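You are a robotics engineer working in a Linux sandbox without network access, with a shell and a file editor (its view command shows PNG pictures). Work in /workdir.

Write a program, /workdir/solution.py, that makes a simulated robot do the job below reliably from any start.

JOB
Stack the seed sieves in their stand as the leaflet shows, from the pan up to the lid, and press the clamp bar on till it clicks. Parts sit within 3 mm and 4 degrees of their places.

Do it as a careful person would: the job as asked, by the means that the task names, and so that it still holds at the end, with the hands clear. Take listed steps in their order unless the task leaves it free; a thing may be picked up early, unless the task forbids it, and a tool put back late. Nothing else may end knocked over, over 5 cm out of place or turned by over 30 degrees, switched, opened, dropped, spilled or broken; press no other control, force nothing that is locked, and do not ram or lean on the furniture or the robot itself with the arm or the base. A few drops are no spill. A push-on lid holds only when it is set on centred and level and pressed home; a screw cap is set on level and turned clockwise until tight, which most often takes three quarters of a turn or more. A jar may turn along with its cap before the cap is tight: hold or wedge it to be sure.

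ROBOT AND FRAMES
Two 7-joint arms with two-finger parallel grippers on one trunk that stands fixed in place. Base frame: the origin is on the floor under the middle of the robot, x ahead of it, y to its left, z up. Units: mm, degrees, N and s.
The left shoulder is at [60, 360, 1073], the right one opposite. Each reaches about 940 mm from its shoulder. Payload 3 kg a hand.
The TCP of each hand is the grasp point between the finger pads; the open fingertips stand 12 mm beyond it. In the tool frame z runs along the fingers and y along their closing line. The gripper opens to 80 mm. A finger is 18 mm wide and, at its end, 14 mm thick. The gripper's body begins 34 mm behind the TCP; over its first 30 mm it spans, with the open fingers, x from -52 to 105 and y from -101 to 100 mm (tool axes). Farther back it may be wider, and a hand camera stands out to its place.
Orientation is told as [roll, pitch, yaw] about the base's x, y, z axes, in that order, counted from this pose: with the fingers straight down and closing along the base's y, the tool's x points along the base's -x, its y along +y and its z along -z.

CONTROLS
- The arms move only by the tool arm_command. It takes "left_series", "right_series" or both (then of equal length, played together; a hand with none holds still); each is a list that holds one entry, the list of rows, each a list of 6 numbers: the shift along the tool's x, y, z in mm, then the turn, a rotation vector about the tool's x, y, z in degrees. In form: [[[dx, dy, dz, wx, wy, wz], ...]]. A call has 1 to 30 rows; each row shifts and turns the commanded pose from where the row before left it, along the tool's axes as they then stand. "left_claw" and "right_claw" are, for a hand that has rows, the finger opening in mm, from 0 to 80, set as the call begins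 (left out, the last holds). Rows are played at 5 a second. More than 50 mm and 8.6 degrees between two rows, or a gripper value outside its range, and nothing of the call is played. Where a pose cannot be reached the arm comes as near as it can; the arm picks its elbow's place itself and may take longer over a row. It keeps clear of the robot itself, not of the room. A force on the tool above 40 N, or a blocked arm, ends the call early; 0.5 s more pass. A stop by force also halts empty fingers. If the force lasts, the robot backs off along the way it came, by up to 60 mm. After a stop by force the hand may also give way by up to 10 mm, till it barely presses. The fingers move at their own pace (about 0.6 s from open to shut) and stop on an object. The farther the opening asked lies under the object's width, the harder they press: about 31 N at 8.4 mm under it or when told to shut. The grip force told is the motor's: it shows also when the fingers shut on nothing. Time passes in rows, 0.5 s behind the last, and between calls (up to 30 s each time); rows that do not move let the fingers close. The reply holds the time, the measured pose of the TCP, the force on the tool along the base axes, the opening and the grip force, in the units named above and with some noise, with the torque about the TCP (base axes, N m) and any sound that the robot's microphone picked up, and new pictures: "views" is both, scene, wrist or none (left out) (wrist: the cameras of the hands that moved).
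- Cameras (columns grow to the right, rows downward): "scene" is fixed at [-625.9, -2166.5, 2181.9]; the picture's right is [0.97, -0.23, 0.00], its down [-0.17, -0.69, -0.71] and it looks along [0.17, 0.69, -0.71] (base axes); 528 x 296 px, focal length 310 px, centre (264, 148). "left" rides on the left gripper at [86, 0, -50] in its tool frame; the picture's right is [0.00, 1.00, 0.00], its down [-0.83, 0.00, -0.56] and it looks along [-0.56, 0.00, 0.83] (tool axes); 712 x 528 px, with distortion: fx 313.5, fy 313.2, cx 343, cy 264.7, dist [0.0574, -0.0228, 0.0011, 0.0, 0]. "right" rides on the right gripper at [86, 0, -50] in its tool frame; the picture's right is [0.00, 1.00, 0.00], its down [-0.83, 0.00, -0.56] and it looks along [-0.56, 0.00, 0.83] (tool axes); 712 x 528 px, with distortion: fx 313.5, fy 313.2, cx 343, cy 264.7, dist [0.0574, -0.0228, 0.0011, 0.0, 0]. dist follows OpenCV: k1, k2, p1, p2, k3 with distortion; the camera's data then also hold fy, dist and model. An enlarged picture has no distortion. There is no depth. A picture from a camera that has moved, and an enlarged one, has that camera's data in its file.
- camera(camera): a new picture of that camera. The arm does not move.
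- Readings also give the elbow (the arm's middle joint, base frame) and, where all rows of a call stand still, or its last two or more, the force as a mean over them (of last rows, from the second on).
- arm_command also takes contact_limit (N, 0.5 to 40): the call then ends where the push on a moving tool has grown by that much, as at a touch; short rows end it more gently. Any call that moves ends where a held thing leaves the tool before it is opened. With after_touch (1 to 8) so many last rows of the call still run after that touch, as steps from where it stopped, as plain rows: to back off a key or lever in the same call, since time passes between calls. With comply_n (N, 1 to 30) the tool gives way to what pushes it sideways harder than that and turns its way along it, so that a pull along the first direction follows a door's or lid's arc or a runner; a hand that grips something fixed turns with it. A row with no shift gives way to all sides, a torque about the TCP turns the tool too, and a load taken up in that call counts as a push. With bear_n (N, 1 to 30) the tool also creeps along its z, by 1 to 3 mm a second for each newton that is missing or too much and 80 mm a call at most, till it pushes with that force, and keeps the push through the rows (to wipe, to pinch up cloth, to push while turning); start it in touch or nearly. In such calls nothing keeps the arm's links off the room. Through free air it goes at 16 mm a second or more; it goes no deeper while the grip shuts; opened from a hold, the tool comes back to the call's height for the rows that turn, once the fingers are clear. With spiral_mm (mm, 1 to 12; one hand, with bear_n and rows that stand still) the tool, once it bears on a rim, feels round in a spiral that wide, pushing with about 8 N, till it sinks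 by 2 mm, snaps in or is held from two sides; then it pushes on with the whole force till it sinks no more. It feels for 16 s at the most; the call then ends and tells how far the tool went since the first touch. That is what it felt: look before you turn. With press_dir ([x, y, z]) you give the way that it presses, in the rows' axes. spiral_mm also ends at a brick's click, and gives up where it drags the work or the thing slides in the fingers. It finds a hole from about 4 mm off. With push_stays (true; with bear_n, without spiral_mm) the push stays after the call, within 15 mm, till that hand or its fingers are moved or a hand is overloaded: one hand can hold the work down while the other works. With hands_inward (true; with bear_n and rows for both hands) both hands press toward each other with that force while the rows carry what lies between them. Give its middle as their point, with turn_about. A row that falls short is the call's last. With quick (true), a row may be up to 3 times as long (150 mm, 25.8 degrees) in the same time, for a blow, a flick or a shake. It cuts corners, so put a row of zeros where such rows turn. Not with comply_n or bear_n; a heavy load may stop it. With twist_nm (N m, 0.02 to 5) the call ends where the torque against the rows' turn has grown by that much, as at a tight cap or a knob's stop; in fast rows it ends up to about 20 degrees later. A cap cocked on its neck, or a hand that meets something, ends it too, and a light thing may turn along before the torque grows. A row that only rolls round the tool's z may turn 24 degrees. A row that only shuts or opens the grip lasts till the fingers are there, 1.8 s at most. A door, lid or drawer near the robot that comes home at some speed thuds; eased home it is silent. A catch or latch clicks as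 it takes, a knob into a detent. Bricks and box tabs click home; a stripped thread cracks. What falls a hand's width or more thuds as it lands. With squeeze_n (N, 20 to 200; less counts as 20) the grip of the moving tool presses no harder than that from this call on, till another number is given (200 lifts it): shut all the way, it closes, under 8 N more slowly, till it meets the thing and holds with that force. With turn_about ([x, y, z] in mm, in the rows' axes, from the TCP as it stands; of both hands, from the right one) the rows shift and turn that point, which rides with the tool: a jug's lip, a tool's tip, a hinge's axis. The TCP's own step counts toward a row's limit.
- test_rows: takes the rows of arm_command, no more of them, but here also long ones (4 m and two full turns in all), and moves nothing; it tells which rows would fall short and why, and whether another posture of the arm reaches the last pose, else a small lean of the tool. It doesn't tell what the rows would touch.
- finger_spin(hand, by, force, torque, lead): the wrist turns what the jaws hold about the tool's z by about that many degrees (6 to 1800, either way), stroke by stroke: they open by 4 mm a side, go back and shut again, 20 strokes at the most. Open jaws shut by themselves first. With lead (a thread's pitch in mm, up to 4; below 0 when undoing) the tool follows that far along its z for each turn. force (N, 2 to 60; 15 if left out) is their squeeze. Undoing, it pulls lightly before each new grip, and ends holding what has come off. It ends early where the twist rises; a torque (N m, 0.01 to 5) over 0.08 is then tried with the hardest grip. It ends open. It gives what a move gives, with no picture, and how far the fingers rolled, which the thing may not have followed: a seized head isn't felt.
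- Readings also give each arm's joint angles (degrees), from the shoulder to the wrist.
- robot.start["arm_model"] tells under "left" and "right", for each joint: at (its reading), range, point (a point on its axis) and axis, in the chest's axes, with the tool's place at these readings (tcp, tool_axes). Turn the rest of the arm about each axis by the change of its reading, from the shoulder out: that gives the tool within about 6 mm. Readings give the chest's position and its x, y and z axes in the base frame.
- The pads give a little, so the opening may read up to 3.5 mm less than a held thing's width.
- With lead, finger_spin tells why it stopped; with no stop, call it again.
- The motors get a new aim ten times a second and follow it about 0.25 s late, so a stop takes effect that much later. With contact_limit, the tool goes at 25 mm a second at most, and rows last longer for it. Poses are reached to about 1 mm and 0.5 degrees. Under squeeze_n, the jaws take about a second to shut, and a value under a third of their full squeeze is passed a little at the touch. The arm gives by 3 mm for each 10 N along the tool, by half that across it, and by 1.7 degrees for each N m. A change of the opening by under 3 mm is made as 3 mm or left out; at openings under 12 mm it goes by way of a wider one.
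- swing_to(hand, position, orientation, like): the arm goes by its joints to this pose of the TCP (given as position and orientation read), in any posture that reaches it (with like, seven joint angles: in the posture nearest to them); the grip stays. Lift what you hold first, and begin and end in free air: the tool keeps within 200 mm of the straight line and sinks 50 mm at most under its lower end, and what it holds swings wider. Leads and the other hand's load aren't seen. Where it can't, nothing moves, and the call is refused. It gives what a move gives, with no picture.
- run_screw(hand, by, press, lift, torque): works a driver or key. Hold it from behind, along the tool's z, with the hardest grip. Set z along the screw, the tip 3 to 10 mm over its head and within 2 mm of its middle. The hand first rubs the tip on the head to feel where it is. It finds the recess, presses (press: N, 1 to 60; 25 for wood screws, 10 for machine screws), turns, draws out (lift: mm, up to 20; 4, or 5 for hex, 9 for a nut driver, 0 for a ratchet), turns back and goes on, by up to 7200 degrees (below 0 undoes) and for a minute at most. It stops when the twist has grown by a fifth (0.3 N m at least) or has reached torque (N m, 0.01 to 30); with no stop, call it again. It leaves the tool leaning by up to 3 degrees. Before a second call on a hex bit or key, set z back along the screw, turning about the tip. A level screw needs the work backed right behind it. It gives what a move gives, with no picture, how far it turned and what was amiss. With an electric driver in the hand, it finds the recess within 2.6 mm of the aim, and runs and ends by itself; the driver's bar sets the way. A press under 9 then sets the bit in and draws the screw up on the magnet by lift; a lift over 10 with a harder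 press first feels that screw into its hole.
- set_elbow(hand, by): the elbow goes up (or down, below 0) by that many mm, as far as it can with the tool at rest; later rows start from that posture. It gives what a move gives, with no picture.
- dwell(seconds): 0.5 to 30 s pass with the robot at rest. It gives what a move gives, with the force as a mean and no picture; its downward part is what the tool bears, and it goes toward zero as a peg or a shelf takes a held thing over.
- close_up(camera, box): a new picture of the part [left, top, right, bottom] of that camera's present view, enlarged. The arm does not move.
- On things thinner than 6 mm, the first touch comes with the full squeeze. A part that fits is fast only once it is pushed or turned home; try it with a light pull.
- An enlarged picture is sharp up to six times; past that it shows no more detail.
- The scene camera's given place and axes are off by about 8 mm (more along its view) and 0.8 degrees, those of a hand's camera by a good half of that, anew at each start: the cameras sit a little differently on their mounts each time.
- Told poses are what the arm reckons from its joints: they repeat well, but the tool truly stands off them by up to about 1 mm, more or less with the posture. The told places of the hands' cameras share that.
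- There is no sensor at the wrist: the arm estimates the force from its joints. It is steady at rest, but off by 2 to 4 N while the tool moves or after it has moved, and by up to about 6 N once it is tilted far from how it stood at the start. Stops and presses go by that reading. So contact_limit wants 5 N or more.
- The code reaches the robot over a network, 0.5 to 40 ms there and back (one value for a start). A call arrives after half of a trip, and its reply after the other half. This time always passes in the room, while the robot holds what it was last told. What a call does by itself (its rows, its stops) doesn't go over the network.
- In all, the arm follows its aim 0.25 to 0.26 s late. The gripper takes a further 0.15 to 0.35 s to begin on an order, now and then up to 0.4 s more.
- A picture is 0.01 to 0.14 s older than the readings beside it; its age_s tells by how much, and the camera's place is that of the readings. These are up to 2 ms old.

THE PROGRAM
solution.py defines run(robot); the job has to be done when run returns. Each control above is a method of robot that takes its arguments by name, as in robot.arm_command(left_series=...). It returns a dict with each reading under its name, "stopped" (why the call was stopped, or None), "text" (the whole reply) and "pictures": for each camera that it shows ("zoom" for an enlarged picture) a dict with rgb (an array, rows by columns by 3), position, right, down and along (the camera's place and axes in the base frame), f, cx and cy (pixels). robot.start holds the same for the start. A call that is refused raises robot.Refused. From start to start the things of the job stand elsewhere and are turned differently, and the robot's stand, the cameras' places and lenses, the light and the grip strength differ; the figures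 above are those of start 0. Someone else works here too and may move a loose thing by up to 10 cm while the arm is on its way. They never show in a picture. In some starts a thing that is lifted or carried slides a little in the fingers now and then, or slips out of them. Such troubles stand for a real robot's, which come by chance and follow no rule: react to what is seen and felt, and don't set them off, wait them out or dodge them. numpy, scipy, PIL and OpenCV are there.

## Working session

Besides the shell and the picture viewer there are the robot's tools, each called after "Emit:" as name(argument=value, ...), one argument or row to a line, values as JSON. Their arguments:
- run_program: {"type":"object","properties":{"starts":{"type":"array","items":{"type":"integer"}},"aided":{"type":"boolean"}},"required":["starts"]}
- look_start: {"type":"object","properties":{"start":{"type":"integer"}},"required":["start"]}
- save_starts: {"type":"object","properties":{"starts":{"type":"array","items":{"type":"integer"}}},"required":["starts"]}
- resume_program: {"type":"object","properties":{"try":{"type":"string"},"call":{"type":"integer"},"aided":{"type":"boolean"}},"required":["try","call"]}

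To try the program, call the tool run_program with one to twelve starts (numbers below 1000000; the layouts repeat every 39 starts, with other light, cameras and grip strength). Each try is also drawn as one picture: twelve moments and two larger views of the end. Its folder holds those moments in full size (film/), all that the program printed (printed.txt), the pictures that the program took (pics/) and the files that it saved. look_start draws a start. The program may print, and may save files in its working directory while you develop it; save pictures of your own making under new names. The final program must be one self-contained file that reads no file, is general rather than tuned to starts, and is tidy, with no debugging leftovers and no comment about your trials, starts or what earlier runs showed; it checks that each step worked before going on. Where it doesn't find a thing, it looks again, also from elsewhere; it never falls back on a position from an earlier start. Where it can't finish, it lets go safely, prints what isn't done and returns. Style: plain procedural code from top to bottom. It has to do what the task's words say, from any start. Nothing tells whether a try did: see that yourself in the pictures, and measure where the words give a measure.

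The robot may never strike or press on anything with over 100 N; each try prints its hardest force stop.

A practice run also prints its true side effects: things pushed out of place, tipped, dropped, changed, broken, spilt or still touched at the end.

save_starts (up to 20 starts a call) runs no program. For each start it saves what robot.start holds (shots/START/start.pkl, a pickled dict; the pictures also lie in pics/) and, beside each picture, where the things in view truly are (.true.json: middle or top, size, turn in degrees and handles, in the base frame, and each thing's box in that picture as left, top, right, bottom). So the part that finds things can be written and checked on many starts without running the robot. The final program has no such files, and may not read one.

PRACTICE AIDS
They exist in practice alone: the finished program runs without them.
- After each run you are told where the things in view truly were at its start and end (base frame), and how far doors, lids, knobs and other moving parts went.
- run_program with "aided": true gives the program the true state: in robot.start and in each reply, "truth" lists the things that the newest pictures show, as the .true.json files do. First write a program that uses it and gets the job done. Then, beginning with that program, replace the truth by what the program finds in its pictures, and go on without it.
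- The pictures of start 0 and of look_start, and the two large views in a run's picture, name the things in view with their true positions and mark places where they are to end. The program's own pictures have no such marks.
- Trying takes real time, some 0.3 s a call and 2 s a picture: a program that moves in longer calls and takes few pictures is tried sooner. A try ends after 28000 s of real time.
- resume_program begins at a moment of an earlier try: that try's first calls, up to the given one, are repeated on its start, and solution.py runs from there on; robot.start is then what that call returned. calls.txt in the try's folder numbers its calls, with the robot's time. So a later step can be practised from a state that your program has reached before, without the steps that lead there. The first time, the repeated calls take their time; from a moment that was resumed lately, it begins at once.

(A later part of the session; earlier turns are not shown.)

Emit:
resume_program(
  try="044_start460",
  call=252,
  aided=true,
)

```text
start 460: the program ran to its end; ended at 764 s after 51 calls; force stops 0; side effects: none; picture: runs/047_start460/film.png
truly, at the start (base frame, mm): sieve stand middle [477.0, 1.0, 832.0], turned -161.0 degrees; seed pan middle [412.0, 148.0, 753.0], turned 161.0 degrees; blue sieve middle [687.0, 74.0, 753.0], turned -124.0 degrees; green sieve middle [319.0, -146.0, 753.0], turned 59.0 degrees; yellow sieve middle [872.0, -92.0, 753.0], turned 114.0 degrees; orange sieve middle [510.0, -125.0, 753.0], turned -73.0 degrees; red sieve middle [826.0, 154.0, 753.0], turned -168.0 degrees; sieve lid middle [704.0, -57.0, 753.0], turned -83.0 degrees; clamp bar middle [294.0, 103.0, 746.0], turned -110.0 degrees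; leaflet middle [610.0, -294.0, 873.0], turned -177.0 degrees
truly, at the end (base frame, mm): sieve stand middle [477.0, 1.0, 832.0], turned -161.0 degrees; seed pan middle [477.0, 1.0, 767.0], turned 163.0 degrees; blue sieve middle [477.0, 1.0, 788.0], turned -161.0 degrees; green sieve middle [478.0, 0.0, 809.0], turned -161.0 degrees; yellow sieve middle [478.0, 0.0, 830.0], turned -160.0 degrees; orange sieve middle [477.0, 0.0, 851.0], turned -160.0 degrees; red sieve middle [477.0, 0.0, 872.0], turned -161.0 degrees; sieve lid middle [477.0, 0.0, 893.0], turned -83.0 degrees; clamp bar middle [349.0, 84.0, 746.0], turned -108.0 degrees
bar: it is not where it was
Not in place: bar
```

```bash
cd /workdir && grep "PLAN\|tilt\|limit=14\|limit=32\|END\|Trace" runs/047*/log.txt | cut -c1-260; cat runs/047*/printed.txt; grep -n "def toppling_plan" -A32 src/d_plan.py
```

```text
 650.0     leaflet {centre=[615.0 -294.0 740.0] yaw=3.00} err[5.0 0.0 0.0] true yaw -177.0 tilt 0
 650.0     bar {centre=[246.0 -222.0 740.0] yaw=90.00 doubtful=True} err[-82.0 -313.0 0.0] true yaw -108.0 tilt 90
 650.0     stand {centre=[477.2 0.3 740.0] yaw=19.08} err[0.2 -0.7 0.0] true yaw -161.0 tilt 0
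 650.0 PLAN bar {merit=21.62 hand=left yaw=270.00 pitch=0.00 point=[246.0 -162.0 754.0] put=250.00 spot=[690.0 0.0 740.0] opening=45.00} 0.78
 676.2 ANY bar [240.4 -220.8 737.1] up [0.0 -0.0 10.0] merit 0.31 raised 0.00 1 err[-87.6 -311.8 -2.9] true yaw -108.0 tilt 90
 676.2    fit bar on edge [246.0 -228.7 734.3] moved [0.0 -6.7 -5.7] yaw 90.26 tilt [-0.0 -0.0] q 0.41 
 715.1     leaflet {centre=[615.0 -294.0 740.0] yaw=3.00} err[5.0 0.0 0.0] true yaw -177.0 tilt 0
 715.1     bar {centre=[324.0 87.0 740.0] yaw=75.00 doubtful=True} err[-4.0 -4.0 0.0] true yaw -108.0 tilt 90
 715.1     stand {centre=[477.5 0.5 740.0] yaw=18.95} err[0.5 -0.5 0.0] true yaw -161.0 tilt 0
 715.1 PLAN bar {merit=17.39 hand=left yaw=75.00 pitch=0.00 point=[324.0 87.0 754.0] put=18.95 opening=45.00} 0.02
 743.0 ANY bar [328.7 91.8 738.1] up [0.0 0.0 10.0] merit 0.15 raised 0.00 1 err[0.7 0.8 -1.9] true yaw -108.0 tilt 90
 743.0    fit bar on edge [328.3 89.7 741.0] moved [4.3 2.7 1.0] yaw 71.87 tilt [-0.0 -0.0] q 0.80 
 743.0 PLAN bar {merit=57.00 hand=left yaw=71.87 pitch=0.00 point=[299.7 99.0 762.0] end=[330.2 89.0 776.4] opening=0.00} 0.92
 761.3       #50 l 2 {contact_limit=14.00} -> [330.4 88.6 777.1] [0.0 -0.2 71.6] F [-1.2 -1.6 1.4] w 0.00   elbow (-19 115 1273)
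 764.0 END
bar: it is not where it was
Not in place: bar
290:def toppling_plan(job, place, cloud, least):
291-    """A rising push high on the side of a bar that stands on edge, so that it falls flat, or None."""
292-    plans = []
293-    for way in heading(place["yaw"] + np.array([90.0, -90.0])):
294-        landing = min(bar_room(place["centre"] + 17 * way, place["yaw"], cloud, inland(job["bare"])), 40)
295-        for pitch, hand, yaw in product((0.0, 15.0, 30.0), SIDE, place["yaw"] + np.arange(0.0, 360.0, 15.0)):
296-            touch = push_point(place["centre"] - way * BAR_ON_EDGE[1] / 2 + UP * 11, way, yaw, pitch)
297-            point, end = [touch + (way + UP * 0.45) * along for along in (-10, 22)]
298-            free = min(room(hand, at, yaw, pitch, 0.0, cloud) for at in (point, end))
299-            if free >= least:
300-                merit = free + landing - pitch / 6 + 2 * abs(heading(yaw + 90) @ way) + (hand == job["hand"])
301-                plans.append({"merit": merit, "hand": hand, "yaw": yaw, "pitch": pitch, "point": point, "end": end})
302-    return max(plans, key=lambda plan: plan["merit"], default=None)
303-
304-
305-def shove_plan(job, place, cloud, least):
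306-    """The first push on the shortest way to slide the bar to where a hand can take it, or None."""
307-    from_edge = inland(job["bare"])
308-    leeway = min(5, bar_room(place["centre"], place["yaw"], cloud, from_edge))
309-    steps = 10 * heading(place["yaw"] + np.arange(0.0, 360.0, 90.0))
310-    yaws = place["yaw"] + np.arange(0.0, 360.0, 15.0 if least > LEAST_ROOM else 5.0)
311-    pushers = [[{"hand": hand, "yaw": yaw, "pitch": pitch,
312-                 "point": push_point(steps[k - 1] * aside / 10 - step * BAR[k % 2] / 20, step / 10, yaw, pitch)}
313-                for aside, pitch, hand, yaw in product((0.0, 6.0, -6.0), (0.0, 12.0, 24.0), SIDE, yaws)]
314-               for k, step in enumerate(steps)]
315-
316-    def push_room(pusher, centre):
317-        return room(pusher["hand"], centre + pusher["point"], pusher["yaw"], pusher["pitch"], 0.0, cloud)
318-
319-    queue, seen = [(0, [])], set()
320-    while queue and queue[0][0] < 50:
321-        cost, path = heapq.heappop(queue)
322-        centre = place["centre"] + steps[path].sum(0)
```

```bash
cd /workdir && cp -r src /tmp/src_v11 && dev/build.sh final && awk 'length>120' solution.py | wc -l && grep -n "_log\|open(\|truth\|_PRE\|pickle" solution.py; python3 -m pyflakes solution.py 2>&1 | head; cat src/a_head.py src/b_vision.py
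```

```text
1435 solution.py
0
python3.13: No module named pyflakes
"""Stack the seed sieves in their stand and press the clamp bar on.

The hand cameras survey the table. Then each part in turn is looked at closely, gripped, lined up over the stack,
lowered till it touches, and looked at again. A part that is awkwardly placed is first moved to an open spot, and
one that has fallen over is set upright. After any trouble the table is surveyed anew.

Lengths are in mm, angles in degrees. A pose is a position and a matrix whose columns are its axes.
The stance of a hand is its position, yaw and pitch.
The place of a thing is the middle of its underside and its yaw; if it is not level, also its axes.
"""
import heapq
from itertools import product, takewhile

import cv2
import numpy as np
from scipy.ndimage import uniform_filter1d
from scipy.spatial.transform import Rotation

# The parts, in the leaflet's order. The sieves' labels all face one long side of the stand.
SIEVES = ["blue", "green", "yellow", "orange", "red"]
STACK = ["pan"] + SIEVES + ["lid"]
PARTS = STACK + ["bar"]
HUES = {"blue": 137, "green": -140, "yellow": -81, "orange": -58, "red": -7}
TABLE = 740.0
RADIUS, HEIGHT, SPIGOT, PITCH, PLAY = 29.0, 27.0, 6.0, 21.0, 2.0
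LABEL_ARC = 52
DRUMS = {name: [(24.3, 0.0, SPIGOT), (RADIUS, SPIGOT, HEIGHT)] for name in ["pan"] + SIEVES}  # radius, bottom, top
DRUMS["lid"] = [(24.3, 0.0, SPIGOT), (RADIUS, SPIGOT, 9.0), (9.2, 9.0, 25.5)]
BAR, BAR_ON_EDGE = (148.0, 22.0, 12.0), (148.0, 12.0, 22.0)
BASE = (160.0, 96.0, 14.0)
POST_OFFSET, POST_HEIGHT = 60.0, 183.0
LEAFLET = (420.0, 193.0, 265.0)

# How each thing is gripped: the TCP's height over its underside, its width there, and the opening to pass it.
GRIPS = {name: (24.0, 57.5, 72.0) for name in ["pan"] + SIEVES}
GRIPS.update(lid=(25.0, 19.0, 45.0), bar=(14.0, 21.5, 45.0))

# The robot. The left hand is made of boxes in the tool frame (middle, half size, rounding); the right is mirrored.
SIDE, OTHER = {"left": 1, "right": -1}, {"left": "right", "right": "left"}
UP = np.array([0.0, 0.0, 1.0])
FINGERS_DOWN = np.diag([-1.0, 1.0, -1.0])
HAND = np.array([(0, 0, -73, 8, 91, 39, 12), (0, 0, -100, 0, 20, 12, 32), (-41, 0, -64, 11, 16, 18, 0),
                 (92, 0, -67, 18, 12, 17, 0), (57, 0, -88, 28, 5, 12, 0), (0, 0, -150, 0, 0, 38, 44),
                 (0, 45, -134, 23, 20, 21, 10), (0, 70, -128, 23, 12, 15, 10), (0, -70, -121, 1, 25, 10, 6)], float)
UPPER_ARM, FOREARM, WRIST_BACK, WRIST_OFFSET = 326.5, 392.7, 207.0, 88.0
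UPPER_ARM_KINK, FOREARM_KINK = 14.6, 12.1
SWIVELS, ELBOW_OUT = (0.0, 30.0), 440.0

# How the robot goes about the job.
PITCHES = sorted(np.arange(-30.0, 56.0, 5.0), key=abs)
LEAST_ROOM, AMPLE_ROOM = 4.0, 14.0
MARGINS = (8.0, 4.0, 1.0, -1.5, -4.0)  # clearances tried in turn; the robot's shape is reckoned a little too large
MOVES_EACH = 18  # moves spent on one part before giving up
MOVED = 9.0  # a thing that is seen this far from its place has been moved
TRANSIT, CRUISE, LOOK_HEIGHT = 985.0, 1040.0, 66.0
PARK = np.array([540.0, 350.0, 1300.0])
OUTLOOKS = [((420, 100, 1130), -10, 22), ((600, 170, 1100), -100, 12), ((740, 80, 1090), -190, 22)]
MORE_OUTLOOKS = [((760, 20, 1060), -120, 30), ((520, -60, 1100), -150, 20), ((380, 60, 1100), -60, 25)]

# The map of the table.
CELL = 3.0
GRID = np.stack(np.meshgrid(np.arange(120, 1250, CELL), np.arange(-720, 560, CELL)), -1)


# ---------------------------------------------------------------- geometry

def wrap(angle):
    return (angle + 180.0) % 360.0 - 180.0


def unit(vector):
    return vector / np.linalg.norm(vector)


def heading(angle):
    a = np.radians(angle)
    return np.stack([np.cos(a), np.sin(a), np.zeros_like(a)], -1)


def bearing(vector):
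    return np.degrees(np.arctan2(vector[..., 1], vector[..., 0]))


def cross(a, b):
    return np.array([a[1] * b[2] - a[2] * b[1], a[2] * b[0] - a[0] * b[2], a[0] * b[1] - a[1] * b[0]])


def angle_about(axis, start, end):
    return np.degrees(np.arctan2(axis @ cross(start, end), start @ end))


def turned(vector):
    """The rotation matrix of a rotation vector."""
    return cv2.Rodrigues(np.radians(vector))[0]


def ramp(value, zero, one):
    return np.clip((value - zero) / (one - zero), 0.0, 1.0)


def tool_axes(yaw, pitch=0.0):
    """With no pitch the fingers point down and the camera looks towards yaw. Pitch lifts the camera."""
    return turned(UP * yaw) @ turned([0.0, pitch, 0.0]) @ FINGERS_DOWN


def level_pitch(up):
    """The hand's pitch at which a direction in the tool frame points up."""
    return np.degrees(np.arctan2(up[0], -up[2]))


def tool_pose(reading, hand):
    axes = Rotation.from_euler("xyz", reading[hand + "_orientation"], degrees=True).as_matrix()
    return np.array(reading[hand + "_position"], float), axes @ FINGERS_DOWN


def is_level(axes, within=7.0):
    return axes[2, 2] > np.cos(np.radians(within))


def axes_of(place):
    return place["axes"] if "axes" in place else turned(UP * (place["yaw"] or 0))


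def rims(drum):
    return np.concatenate([heading(np.arange(0.0, 360.0, 6.0)) * drum[0] + UP * z for z in drum[1:]])


def hull_points(name):
    """Points on the rims of a round part, or the corners of the bar, in its own frame."""
    if name == "bar":
        return np.array(list(product((0.5, -0.5), (0.5, -0.5), (0.0, 1.0)))) * BAR
    return np.concatenate([rims(drum) for drum in DRUMS[name]])


def waist(name):
    """The middle of a part's widest portion, in its own frame."""
    return UP * {"lid": SPIGOT, "bar": BAR[2] / 2}.get(name, (SPIGOT + HEIGHT) / 2)


def resting(name, spot, axes):
    """The middle of a part's underside when it touches the table with these axes, its waist over a spot."""
    return np.append((spot - axes @ waist(name))[:2], TABLE - np.min(hull_points(name) @ axes[2]))


def finger_boxes(opening):
    return np.array([(0, side * (opening / 2 + out), z, *half, 0) for side in (1, -1)
                     for out, z, half in ((7.25, 1, (9, 7.25, 11)), (13.5, -22, (11, 13.5, 12)))])

# ---------------------------------------------------------------- pictures

def camera_pose(view):
    """Place and axes (right, down, along) of the camera, with the measured error of its mount."""
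    picture, mount = view["picture"], view["mount"]
    axes = np.array([picture["right"], picture["down"], picture["along"]]).T
    return picture["position"] + axes @ mount[:3], axes @ turned(mount[3:])


def project(view, points):
    picture = view["picture"]
    eye, axes = camera_pose(view)
    local = (points - eye) @ axes
    depth = np.maximum(local[..., 2], 1e-3)
    x, y = local[..., 0] / depth, local[..., 1] / depth
    k1, k2, p1, p2, _ = picture["dist"]
    r2 = np.minimum(x * x + y * y, 2.5)
    stretch = 1 + k1 * r2 + k2 * r2 * r2
    u = x * stretch + 2 * p1 * x * y + p2 * (r2 + 2 * x * x)
    v = y * stretch + 2 * p2 * x * y + p1 * (r2 + 2 * y * y)
    return np.stack([picture["cx"] + picture["f"] * u, picture["cy"] + picture["fy"] * v], -1)


def sample(image, pixels):
    pixels = np.clip(pixels, -1e4, 1e4).astype(np.float32)
    return cv2.remap(image, pixels[..., 0], pixels[..., 1], cv2.INTER_LINEAR)


def make_view(reading, hand, mount):
    """A picture with maps that tell how much each pixel looks like the table and like each thing."""
    view = {"picture": reading["pictures"][hand], "hand": hand, "mount": mount}
    light = cv2.GaussianBlur(view["picture"]["rgb"].astype(np.float32), (0, 0), 0.8) + 4
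    red, blue = np.log(light[..., 0] / light[..., 1]), np.log(light[..., 2] / light[..., 1])
    teal = (red < -0.15) & (red > -0.8) & (np.abs(blue + 0.05) < 0.25)
    red, blue = [tint - (np.median(tint[teal]) if teal.any() else 0) for tint in (red, blue)]
    table = ramp(np.hypot(red, 0.7 * blue), 0.2, 0.07)
    hue = np.degrees(np.arctan2(blue - 0.04, red - 0.25))
    colour = np.hypot(blue - 0.04, red - 0.25)
    grey = ramp(red, 0.05, 0.2) * ramp(colour, 0.45, 0.25)
    around = [cv2.blur(cv2.blur(image, (91, 91)), (91, 91)) + 0.02 * image.mean() + 1e-6
              for image in (table * light[..., 1], table)]
    bright = light[..., 1] * around[1] / around[0]

    free = np.ones(table.shape, np.float32)
    position, axes = tool_pose(reading, hand)
    corners = np.array([(x, y, z) for x in (1, -1) for y in (1, -1) for z in (1, -1)])
    for box in finger_boxes(reading[hand + "_gripper_width"]):
        pixels = project(view, position + (box[:3] + corners * (box[3:6] + 4)) @ axes.T)
        cv2.fillConvexPoly(free, cv2.convexHull(pixels.astype(np.int32)), 0)

    view["maps"] = {name: ramp(colour, 0.35, 0.7) * ramp(np.abs(wrap(hue - own)), width, width / 2)
                    for (name, own), width in zip(HUES.items(), (40, 28, 16, 16, 32))}
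    view["maps"].update(free=free, rgb=light, table=table, grey=grey, shine=np.log(light.sum(-1)),
                        light=grey * ramp(bright, 0.65, 1.0), dark=grey * ramp(bright, 1.2, 0.8))
    return view


# ---------------------------------------------------------------- finding things on the table

def table_map(views, channel, height):
    """One map of every view, laid on a level plane, and where each view sees that plane."""
    plane = np.dstack([GRID, np.full(GRID.shape[:2], TABLE + height)])
    pixels = [project(view, plane) for view in views]
    seen = np.array([sample(view["maps"]["free"], at) for view, at in zip(views, pixels)])
    return np.array([sample(view["maps"][channel], at) for view, at in zip(views, pixels)]) * seen, seen


def mean_map(views, channel, height):
    values, seen = table_map(views, channel, height)
    return values.sum(0) / np.maximum(seen.sum(0), 1)


def share(image, mask):
    return cv2.filter2D(image, -1, (mask / mask.sum()).astype(np.float32), borderType=cv2.BORDER_CONSTANT)


def stencil(size, yaw, middle=(0, 0)):
    """For the cells round the middle: how far outside a disc (yaw None) or a rectangle they lie."""
    cells = int((np.hypot(size[0], size[1]) / 2 + 40) / CELL)
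    x, y = np.meshgrid(*[np.arange(-cells, cells + 1) * CELL] * 2)
    if yaw is None:
        return np.hypot(x - middle[0], y - middle[1]) - size[0] / 2
    c, s, _ = heading(yaw)
    return np.maximum(np.abs(x * c + y * s) - size[0] / 2, np.abs(y * c - x * s) - size[1] / 2)


def best_match(scores, yaws):
    which, row, column = np.unravel_index(np.argmax(scores), np.shape(scores))
    return {"centre": np.append(GRID[row, column], TABLE), "yaw": yaws[which], "score": scores[which][row, column]}


def search(views, name, area):
    """The few places in an area where the thing's colour best fills its shape, with table all round it."""
    channel = {"pan": "light", "bar": "light", "lid": "dark", "stand": "grey"}.get(name, name)
    height = {"lid": 8, "bar": 12, "stand": 10}.get(name, 18)
    size = {"bar": BAR, "stand": BASE}.get(name, (2 * RADIUS, 2 * RADIUS))
    own, table = mean_map(views, channel, height) * area, mean_map(views, "table", height)
    yaws = np.arange(0.0, 180.0, 5.0) if name in ("bar", "stand") else [None]
    scores = []
    for yaw in yaws:
        out = stencil(size, yaw)
        inside, beside = (out < 0) & (out > (-9 if name in SIEVES else -50)), (out > 8) & (out < 20)
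        score = (share(own, inside) - share(own, beside)) * share(table, beside)
        if name == "bar":
            ends = [stencil(size, None, heading(yaw) * x) < 4 - BAR[0] / 2 for x in (POST_OFFSET, -POST_OFFSET)]
            score *= ramp(share(own, ends[0] | ends[1]), 1.6, 0.6)
        scores.append(score * ramp(share(table, inside), 0.9, 0.0))
    scores, least, places = np.array(scores), 0.7 * np.max(scores), []
    while not places or len(places) < 3 and scores.max() > least:
        places.append(best_match(scores, yaws))
        scores *= np.linalg.norm(GRID - places[-1]["centre"][:2], axis=-1) > size[0]
    return places


def bare_table(views):
    """Where some view shows the table's top."""
    return np.array([cv2.blur(layer, (3, 3)) for layer in table_map(views, "table", 0)[0]]).max(0)


def inland(bare):
    """How far each cell lies inside the table's edges."""
    wide = cv2.morphologyEx((bare > 0.6).astype(np.uint8), cv2.MORPH_OPEN, np.ones((15, 15), np.uint8))
    table = cv2.fillConvexPoly(np.zeros_like(wide), cv2.convexHull(cv2.findNonZero(wide)), 1)
    return cv2.distanceTransform(table, cv2.DIST_L2, 5) * CELL


def find_leaflet(views):
    """The leaflet is a large rectangle on the table that no view shows as table."""
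    bare = bare_table(views)
    paper = mean_map(views, "grey", 0) * (1 - bare)
    table = (inland(bare) > 0).astype(np.float32)
    yaws = np.arange(0.0, 180.0, 1.5)
    scores = []
    for yaw in yaws:
        out = stencil(LEAFLET, yaw) + CELL
        contrast = share(bare, (out > 0) & (out < 9)) - share(bare, (out < 0) & (out > -9))
        on_table = ramp(share(table, out < 0), 0.3, 0.7)
        scores.append(share(paper - 2 * bare, out < 0) * ramp(contrast, 0.1, 1.0) * on_table)
    return best_match(scores, yaws)
```

```bash
cd /workdir && cat src/d_plan.py
```

```text
# ---------------------------------------------------------------- planning

def shoulder(hand):
    return np.array([60.0, 360.0 * SIDE[hand], 1073.0])


def wrist_turn(hand, position, yaw):
    """How far the last joint stands from the middle of its range."""
    return wrap(yaw - bearing(position - shoulder(hand)) + 45 * SIDE[hand])


def seat_of(job, name):
    """Where the middle of a part's underside belongs."""
    height = 167.0 if name == "bar" else BASE[2] + PITCH * STACK.index(name)
    return job["places"]["stand"]["centre"] + UP * height


def obstacles(job, but=None):
    """Points on everything that stands on the table or in the stand."""
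    def block(size, z, step):
        x, y = np.meshgrid(*[np.linspace(-side / 2, side / 2, int(side / step) + 2) for side in size[:2]])
        return np.column_stack([x.ravel(), y.ravel(), np.full(x.size, z)])

    ring, cloud = heading(np.arange(0.0, 360.0, 45.0)), [np.zeros((1, 3))]
    stacked = {name: {"centre": seat_of(job, name), "yaw": None} for name in job["seated"]}
    for name, place in {**job["places"], **stacked}.items():
        if name == "stand":
            points = [ring * (6 if z < 170 else 4) + [x, 0, z]
                      for x in (POST_OFFSET, -POST_OFFSET) for z in np.arange(POST_HEIGHT, 20, -16)]
            points.append(block(BASE, BASE[2], 10))
        elif name == "leaflet":
            points = [block((LEAFLET[0] + 12, 0), z, 10) + [0, side * (3 + LEAFLET[1] / 2 * (1 - z / LEAFLET[2])), 0]
                      for side in (1, -1) for z in np.linspace(0, LEAFLET[2], 16)]
        elif name == "bar":
            points = [block(BAR, BAR[2], 10)]
        else:
            points = [hull_points(name)[::3]]
            points = points if "axes" in place else [points[0][points[0][:, 2] > SPIGOT]]
        if name != but:
            cloud.append(place["centre"] + np.concatenate(points) @ axes_of(place).T)
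    return np.unique(np.concatenate(cloud), axis=0)


def arm_shape(hand, position, axes, swivel):
    """Knuckle, wrist, elbow, the forearm's direction and the axes of the elbow's and the wrist's hinges.

    The elbow stands up, turned inward by swivel.
    """
    root, along_tool = shoulder(hand), axes[:, 2]
    knuckle = position - WRIST_BACK * along_tool
    forward = unit(knuckle - root)
    for _ in range(5 if swivel or along_tool[2] > -0.999 else 1):
        wrist_hinge = unit(cross(forward, along_tool))
        wrist = knuckle - WRIST_OFFSET * cross(along_tool, wrist_hinge)
        span, along = np.linalg.norm(wrist - root), unit(wrist - root)
        elbow_hinge = turned(SIDE[hand] * swivel * along) @ unit(cross(UP, along))
        bend = np.degrees(np.arccos(min(1.0, (FOREARM ** 2 + span ** 2 - UPPER_ARM ** 2) / (2 * FOREARM * span))))
        forward = turned((bend + FOREARM_KINK) * elbow_hinge) @ along
    return knuckle, wrist, wrist - FOREARM * turned(bend * elbow_hinge) @ along, forward, elbow_hinge, wrist_hinge


def posture(hand, position, axes, swivel):
    """The seven joint angles for a pose."""
    _, wrist, elbow, forward, elbow_hinge, wrist_hinge = arm_shape(hand, position, axes, swivel)
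    side, upper = SIDE[hand], turned(-UPPER_ARM_KINK * elbow_hinge) @ unit(elbow - shoulder(hand))
    ahead = unit(upper * [1, 1, 0]) * np.sign(upper[:2] @ (wrist - shoulder(hand))[:2])
    shoulder_hinge = cross(UP, ahead)
    return [-side * bearing(ahead), angle_about(shoulder_hinge, UP, upper),
            side * angle_about(upper, elbow_hinge, shoulder_hinge), angle_about(elbow_hinge, upper, forward),
            side * angle_about(forward, wrist_hinge, elbow_hinge), angle_about(wrist_hinge, forward, axes[:, 2]),
            wrap(side * angle_about(axes[:, 2], axes[:, 1], wrist_hinge) + 45) - 45]


def arm_room(hand, position, axes, swivel, cloud):
    """The clearance of wrist, forearm and elbow, taken as rods. Nearness to the arm's limits counts likewise."""
    knuckle, wrist, elbow, forward, elbow_hinge, wrist_hinge = arm_shape(hand, position, axes, swivel)
    spans = [np.linalg.norm(wrist + UP * lift - shoulder(hand)) for lift in (0.0, TRANSIT - position[2])]
    high_wrist, high_elbow = wrist, elbow
    if spans[0] < 450:
        high_wrist, high_elbow = arm_shape(hand, np.append(position[:2], CRUISE), axes, swivel)[1:3]
    spare = min(ELBOW_OUT - abs(high_elbow[1]), UPPER_ARM + FOREARM - max(spans), spans[0] - 270,
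                np.linalg.norm((high_wrist - shoulder(hand))[:2]) - 195,
                np.linalg.norm((knuckle - shoulder(OTHER[hand]))[:2]) - 260,
                150 - abs(angle_about(forward, wrist_hinge, elbow_hinge)),
                152 - abs(wrap(SIDE[hand] * angle_about(axes[:, 2], axes[:, 1], wrist_hinge) + 45)))
    if spare < 0:
        return spare - 100
    inward = -SIDE[hand] * wrist_hinge
    rods = [(knuckle, wrist, 51), (wrist - 10 * inward, wrist + 80 * inward, 50), (wrist, wrist - 384 * forward, 54),
            (wrist + 80 * inward, wrist + 20 * inward - 220 * forward, 48),
            (elbow - 50 * elbow_hinge, elbow + 50 * elbow_hinge, 56)]
    least, tall = LEAST_ROOM + spare, cloud[cloud[:, 2] > wrist[2] - 130]
    for start, end, radius in rods:
        line = end - start
        nearest = start + np.clip((tall - start) @ line / (line @ line), 0, 1)[:, None] * line
        gap = np.min(np.linalg.norm(tall - nearest, axis=1), initial=min(start[2], end[2]) - TABLE)
        least = min(least, gap - radius)
    return least


def hand_room(hand, position, axes, opening, cloud):
    """The clearance of the hand, up to what is ample."""
    boxes = np.vstack([HAND, finger_boxes(opening)])
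    local = (cloud - position) @ axes * [1, SIDE[hand], 1]
    local = local[np.all(np.abs(local - [29, 0, -88]) < np.array([81, 103, 100]) + AMPLE_ROOM, axis=1)]
    out = np.abs(local[:, None] - boxes[:, :3]) - boxes[:, 3:6]
    flat = np.linalg.norm(np.maximum(out[..., :2], 0), axis=-1) + np.minimum(out[..., :2].max(-1), 0) - boxes[:, 6]
    gaps = np.hypot(np.maximum(flat, 0), np.maximum(out[..., 2], 0)) + np.minimum(np.maximum(flat, out[..., 2]), 0)
    lowest = position[2] + HAND[:, :3] @ axes[2] - HAND[:, 3:6] @ np.abs(axes[2]) - HAND[:, 6] * abs(axes[2, 0])
    return min(np.min(gaps, initial=AMPLE_ROOM), lowest.min() - TABLE)


def room(hand, position, yaw, pitch, opening, cloud):
    """The clearance of hand and arm in a stance; far below 0 if the arm cannot take it."""
    axes = tool_axes(yaw, pitch)
    least, arm = hand_room(hand, position, axes, opening, cloud), -100.0
    for swivel in SWIVELS if least > -LEAST_ROOM else ():
        arm = max(arm, arm_room(hand, position, axes, swivel, cloud))
        if arm >= least or 500 < np.linalg.norm(position - shoulder(hand)) < 880:
            break
    return min(least, arm)


def grip_on(name, place):
    """A lid that is not level is taken by its rim, like the pan."""
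    return GRIPS["pan" if name == "lid" and "axes" in place else name]


def grip_point(name, centre, yaw, pitch):
    """A leaning hand grips as high as its pads still hold and, to reach farther, short of a sieve's middle."""
    lift = np.interp(abs(pitch), (0, 30, 50), {"lid": (0, 1, 1), "bar": (0, 3, 3)}.get(name, (0, 3, 0)))
    short = 0.0 if name in ("lid", "bar") else np.clip(pitch / 2.5, -17, 17)
    return centre + UP * (GRIPS[name][0] + lift) + heading(yaw) * short


def grip_room(name, hand, centre, yaw, pitch, cloud):
    return room(hand, grip_point(name, centre, yaw, pitch), yaw, pitch, GRIPS[name][2], cloud)


def ways_in(job, name):
    """The most upright ways for a hand to bring a part to its seat: (room, hand, yaw, pitch).

    A sieve is held so that the hand's camera sees its label.
    """
    stand = job["places"]["stand"]
    yaws = stand["yaw"] + np.arange(0.0, 360.0, 180.0 if name == "bar" else 3.0)
    if name in SIEVES:
        yaws = yaws[np.abs(wrap(yaws + 180 - stand["yaw"] - job["front"])) < 62]
    cloud = obstacles(job, but=name)
    for pitch in (0.0, 10.0, 20.0, 30.0):
        ways = [(grip_room(name, hand, seat_of(job, name), yaw, pitch, cloud), hand, yaw, pitch)
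                for hand in SIDE for yaw in yaws]
        ways = [way for way in ways if way[0] >= LEAST_ROOM]
        if ways:
            return ways
    return []


def direct_plan(job, name, place, ways, cloud, least):
    """The roomiest way to take a part from a place straight to its seat, or None."""
    plans = []
    for hand, pitch in {(way[1], way[3]) for way in ways}:
        own = sorted((way for way in ways if way[1] == hand), reverse=True)
        if name in SIEVES:
            turn = place["label"] - job["places"]["stand"]["yaw"] - job["front"]
            pairs = [(way, way[2] + turn) for way in own]
        else:
            yaws = place["yaw"] + np.array([0.0, 180.0]) if name == "bar" else np.arange(0.0, 360.0, 10.0)
            pairs = [(min(own, key=lambda way: abs(wrap(way[2] - yaw)) / 90 - way[0]), yaw) for yaw in yaws]
        for way, yaw in pairs:
            free = grip_room(name, hand, place["centre"], yaw, pitch, cloud)
            merit = min(free, way[0]) + (free + way[0]) / 10 + (hand == job["hand"]) - abs(wrap(way[2] - yaw)) / 400
            if free >= least:
                plans.append({"merit": merit, "hand": hand, "yaw": yaw, "pitch": pitch,
                              "point": grip_point(name, place["centre"], yaw, pitch), "put": way[2]})
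    return max(plans, key=lambda plan: plan["merit"], default=None)


def open_spots(job, name, cloud):
    """Spots of bare table before the robot with room for a part; first those far from things and the table's edges."""
    free = cv2.distanceTransform((job["bare"] > 0.6).astype(np.uint8), cv2.DIST_L2, 5) * CELL
    usable = (free > 40) & (np.abs(GRID[..., 1]) < PARK[1]) & np.all((GRID - GRID[0, 0]) % 30 == 0, axis=-1)
    spots = np.column_stack([GRID[usable], np.full(usable.sum(), TABLE)])
    free, from_edge = free[usable], inland(job["bare"])[usable]
    gap = np.array([np.hypot(*(cloud - spot)[:, :2].T).min() for spot in spots])
    reach = np.max([np.hypot(*(spots - shoulder(hand))[:, :2].T) for hand in SIDE], axis=0)
    merit = np.minimum(gap, 120) + np.minimum(free, 60) + 0.6 * np.minimum(from_edge, 160) - np.maximum(reach, 700) / 5
    return [spots[k] for k in np.argsort(-merit) if min(gap[k], free[k] + 10) > (90 if name == "bar" else 50)]


def moved_place(place, centre, turn):
    moved = {"centre": centre.copy(), "yaw": None if place["yaw"] is None else place["yaw"] + turn}
    if "label" in place:
        moved.update(label=place["label"] + turn, marks=np.roll(place["marks"], round(turn)))
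    return moved


def takes(job, name, place, cloud, least, pitches=PITCHES):
    """All grips on a part, upright ones first: (merit, hand, yaw, pitch, centre). The bar may be taken off-centre."""
    yaws, centres = np.arange(0.0, 360.0, 4.0), [place["centre"]]
    if name == "bar":
        yaws = place["yaw"] + np.array([0.0, 180.0])
        centres += [place["centre"] + heading(place["yaw"]) * x for x in (20, -20, 40, -40, 60, -60)]
    for pitch, hand, yaw, centre in product(pitches, SIDE, yaws, centres):
        free = grip_room(name, hand, centre, yaw, pitch, cloud)
        if free >= least:
            awkward = max(pitch, -2 * pitch) / 6 + np.linalg.norm(centre - place["centre"]) / 20
            handy = (hand == job["hand"]) / 2 + heading(yaw) @ unit(shoulder(hand) - centre) / 4
            yield free - awkward + handy, hand, yaw, pitch, centre


def hemmed_in(job, name):
    """Whether a part can be taken now, but no longer when those before it are on the stack."""
    def at_hand(seated, least):
        return any(takes(job, name, job["places"][name], obstacles(dict(job, seated=seated), but=name), least))

    return any(not at_hand(PARTS[:PARTS.index(name)], least) and at_hand(job["seated"], least) for least in MARGINS[2:])


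def staging_plan(job, name, place, ways, cloud, least):
    """A way to move a part to an open spot from which it can go straight to its seat, or None.

    A leaning hand turns only a little on the way, and its last joint must not have to go the long way round.
    """
    def last_joint(position, yaw):
        return posture(hand, np.append(position[:2], CRUISE), tool_axes(yaw, pitch), 0.0)[6]

    found = max(takes(job, name, place, cloud, least), key=lambda take: take[0], default=None)
    if found is None:
        return None
    _, hand, take, pitch, centre = found
    plans, ways, leaning = [], sorted(ways, reverse=True)[:12], abs(pitch) > 12
    for spot in open_spots(job, name, cloud)[:150]:
        for turn in np.arange(-40.0, 41.0, 20.0) if leaning else np.arange(-160.0, 161.0, 20.0):
            gripped = spot + turned(UP * turn) @ (centre - place["centre"])
            if leaning and abs(last_joint(gripped, take + turn) - last_joint(centre, take)) > 90:
                continue
            free = grip_room(name, hand, gripped, take + turn, pitch, cloud)
            after = free > 9 and direct_plan(job, name, moved_place(place, spot, turn), ways, cloud, 9)
            if after:
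                merit = after["merit"] + free / 3 - abs(turn) / 100 - len(plans) / 20
                plans.append({"merit": merit, "hand": hand, "yaw": take, "pitch": pitch,
                              "point": grip_point(name, centre, take, pitch), "put": take + turn, "spot": spot})
        if len(plans) > 12:
            break
    return max(plans, key=lambda plan: plan["merit"], default=None)


def righting_plan(job, name, place, cloud, least):
    """A way to take a tilted part by its waist, turn it towards upright and lay it on an open spot, or None."""
    middle, opening, grips = place["centre"] + place["axes"] @ waist(name), grip_on(name, place)[2], []
    for hand, yaw, pitch in product(SIDE, np.arange(0.0, 360.0, 4.0), PITCHES):
        tool = tool_axes(yaw, pitch)
        own = tool.T @ place["axes"]
        point = np.maximum(middle - 5 * tool[:, 2], [-np.inf, -np.inf, TABLE + (15 if name == "bar" else 23)])
        askew = abs(own[1, 0 if name == "bar" else 2])
        if askew > (0.1 if least > LEAST_ROOM else 0.4):
            continue
        free = room(hand, point, yaw, pitch, opening, cloud)
        if free >= least:
            lean = np.clip(level_pitch(own[:, 2]), min(PITCHES), max(PITCHES))
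            merit = free - abs(level_pitch(own[:, 2]) - lean) / 3 - (abs(pitch) + abs(lean)) / 8 - 50 * askew
            grips.append((merit, hand, yaw, pitch, point, lean))
    spots = open_spots(job, name, cloud)[:40]
    for _, hand, yaw, pitch, point, lean in sorted(grips, key=lambda grip: -grip[0])[:20]:
        for turn, spot in product((0, 30, -30, 60, -60, 90, -90), spots):
            put = bearing(shoulder(hand) - spot) + turn
            carried = tool_axes(put, lean) @ tool_axes(yaw, pitch).T
            rest = resting(name, spot, carried @ place["axes"]) + carried @ (point - place["centre"])
            if room(hand, rest + UP * 2, put, lean, opening, cloud) > 2 * LEAST_ROOM and rest[2] > TABLE + 14:
                return {"hand": hand, "yaw": yaw, "pitch": pitch, "point": point, "rest": (rest, put, lean)}
    return None


def push_point(face, way, yaw, pitch):
    """Where the TCP stands when the shut fingertips, just above the table, touch the middle of a face."""
    corners = np.array([(x, y, 12) for x in (9, -9) for y in (14, -14)]) @ tool_axes(yaw, pitch).T
    leading = np.average(corners, axis=0, weights=np.exp(2 * corners @ way))
    return face - leading * [1, 1, 0] + UP * (3.5 - corners[:, 2].min())


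def bar_room(centre, yaw, cloud, from_edge):
    """How far the bar, lying flat, is clear of other things and of the table's edges."""
    out = np.abs((cloud[cloud[:, 2] < TABLE + 30] - centre) @ turned(UP * yaw))[:, :2] - np.array(BAR[:2]) / 2
    column, row = ((centre[:2] - GRID[0, 0]) / CELL).astype(int)
    return min(out.max(1).min(), from_edge[row, column] - 35)


def toppling_plan(job, place, cloud, least):
    """A rising push high on the side of a bar that stands on edge, so that it falls flat, or None."""
    plans = []
    for way in heading(place["yaw"] + np.array([90.0, -90.0])):
        landing = min(bar_room(place["centre"] + 17 * way, place["yaw"], cloud, inland(job["bare"])), 40)
        for pitch, hand, yaw in product((0.0, 15.0, 30.0), SIDE, place["yaw"] + np.arange(0.0, 360.0, 15.0)):
            touch = push_point(place["centre"] - way * BAR_ON_EDGE[1] / 2 + UP * 11, way, yaw, pitch)
            point, end = [touch + (way + UP * 0.45) * along for along in (-10, 22)]
            free = min(room(hand, at, yaw, pitch, 0.0, cloud) for at in (point, end))
            if free >= least:
                merit = free + landing - pitch / 6 + 2 * abs(heading(yaw + 90) @ way) + (hand == job["hand"])
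                plans.append({"merit": merit, "hand": hand, "yaw": yaw, "pitch": pitch, "point": point, "end": end})
    return max(plans, key=lambda plan: plan["merit"], default=None)


def shove_plan(job, place, cloud, least):
    """The first push on the shortest way to slide the bar to where a hand can take it, or None."""
    from_edge = inland(job["bare"])
    leeway = min(5, bar_room(place["centre"], place["yaw"], cloud, from_edge))
    steps = 10 * heading(place["yaw"] + np.arange(0.0, 360.0, 90.0))
    yaws = place["yaw"] + np.arange(0.0, 360.0, 15.0 if least > LEAST_ROOM else 5.0)
    pushers = [[{"hand": hand, "yaw": yaw, "pitch": pitch,
                 "point": push_point(steps[k - 1] * aside / 10 - step * BAR[k % 2] / 20, step / 10, yaw, pitch)}
                for aside, pitch, hand, yaw in product((0.0, 6.0, -6.0), (0.0, 12.0, 24.0), SIDE, yaws)]
               for k, step in enumerate(steps)]

    def push_room(pusher, centre):
        return room(pusher["hand"], centre + pusher["point"], pusher["yaw"], pusher["pitch"], 0.0, cloud)

    queue, seen = [(0, [])], set()
    while queue and queue[0][0] < 50:
        cost, path = heapq.heappop(queue)
        centre = place["centre"] + steps[path].sum(0)
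        if tuple(centre.round()) in seen or bar_room(centre, place["yaw"], cloud, from_edge) < leeway:
            continue
        if path and not any(min(push_room(pusher, centre), push_room(pusher, centre - 2 * steps[path[-1]])) >= least
                            for pusher in pushers[path[-1]]):
            continue
        seen.add(tuple(centre.round()))
        if path and any(takes(job, "bar", dict(place, centre=centre), cloud, 3 * LEAST_ROOM, (0.0, 20.0, 35.0))):
            break
        for k in range(4):
            heapq.heappush(queue, (cost + 1 + 6 * (path[-1:] != [k]), path + [k]))
    else:
        return None
    step, count = steps[path[0]], min(10, len(list(takewhile(lambda k: k == path[0], path))))
    kept = np.minimum.accumulate([[push_room(pusher, place["centre"] + step * k) for pusher in pushers[path[0]]]
                                  for k in range(-1, count + 1)])
    kept = kept[kept.max(1) >= least]
    pusher = pushers[path[0]][np.argmax(kept[-1])]
    touch = place["centre"] + pusher["point"]
    return dict(pusher, point=touch - 0.8 * step, end=touch + step * (len(kept) - 2))


def plan_for(job, name):
    """The next move for a part, with a wide margin if there is a way, else with a narrow one.

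    A plan tells the hand and its stance at the part, and then where a push ends ("end"), where a tilted part is
    laid down ("rest"), or the hand's yaw ("put") at an open spot ("spot") or else at the seat.
    """
    place, ways, cloud = job["places"][name], ways_in(job, name), obstacles(job, but=name)
    for least in MARGINS if ways else ():
        if "axes" in place:
            plan = righting_plan(job, name, place, cloud, least)
        elif "on edge" in place:
            plan = toppling_plan(job, place, cloud, least)
        else:
            plan = (name == PARTS[len(job["seated"])] and direct_plan(job, name, place, ways, cloud, least)
                    or staging_plan(job, name, place, ways, cloud, least)
                    or name == "bar" and shove_plan(job, place, cloud, least))
        if plan:
            return dict(plan, opening=0.0 if "end" in plan else grip_on(name, place)[2])
    raise RuntimeError("no hand can get at it")
```

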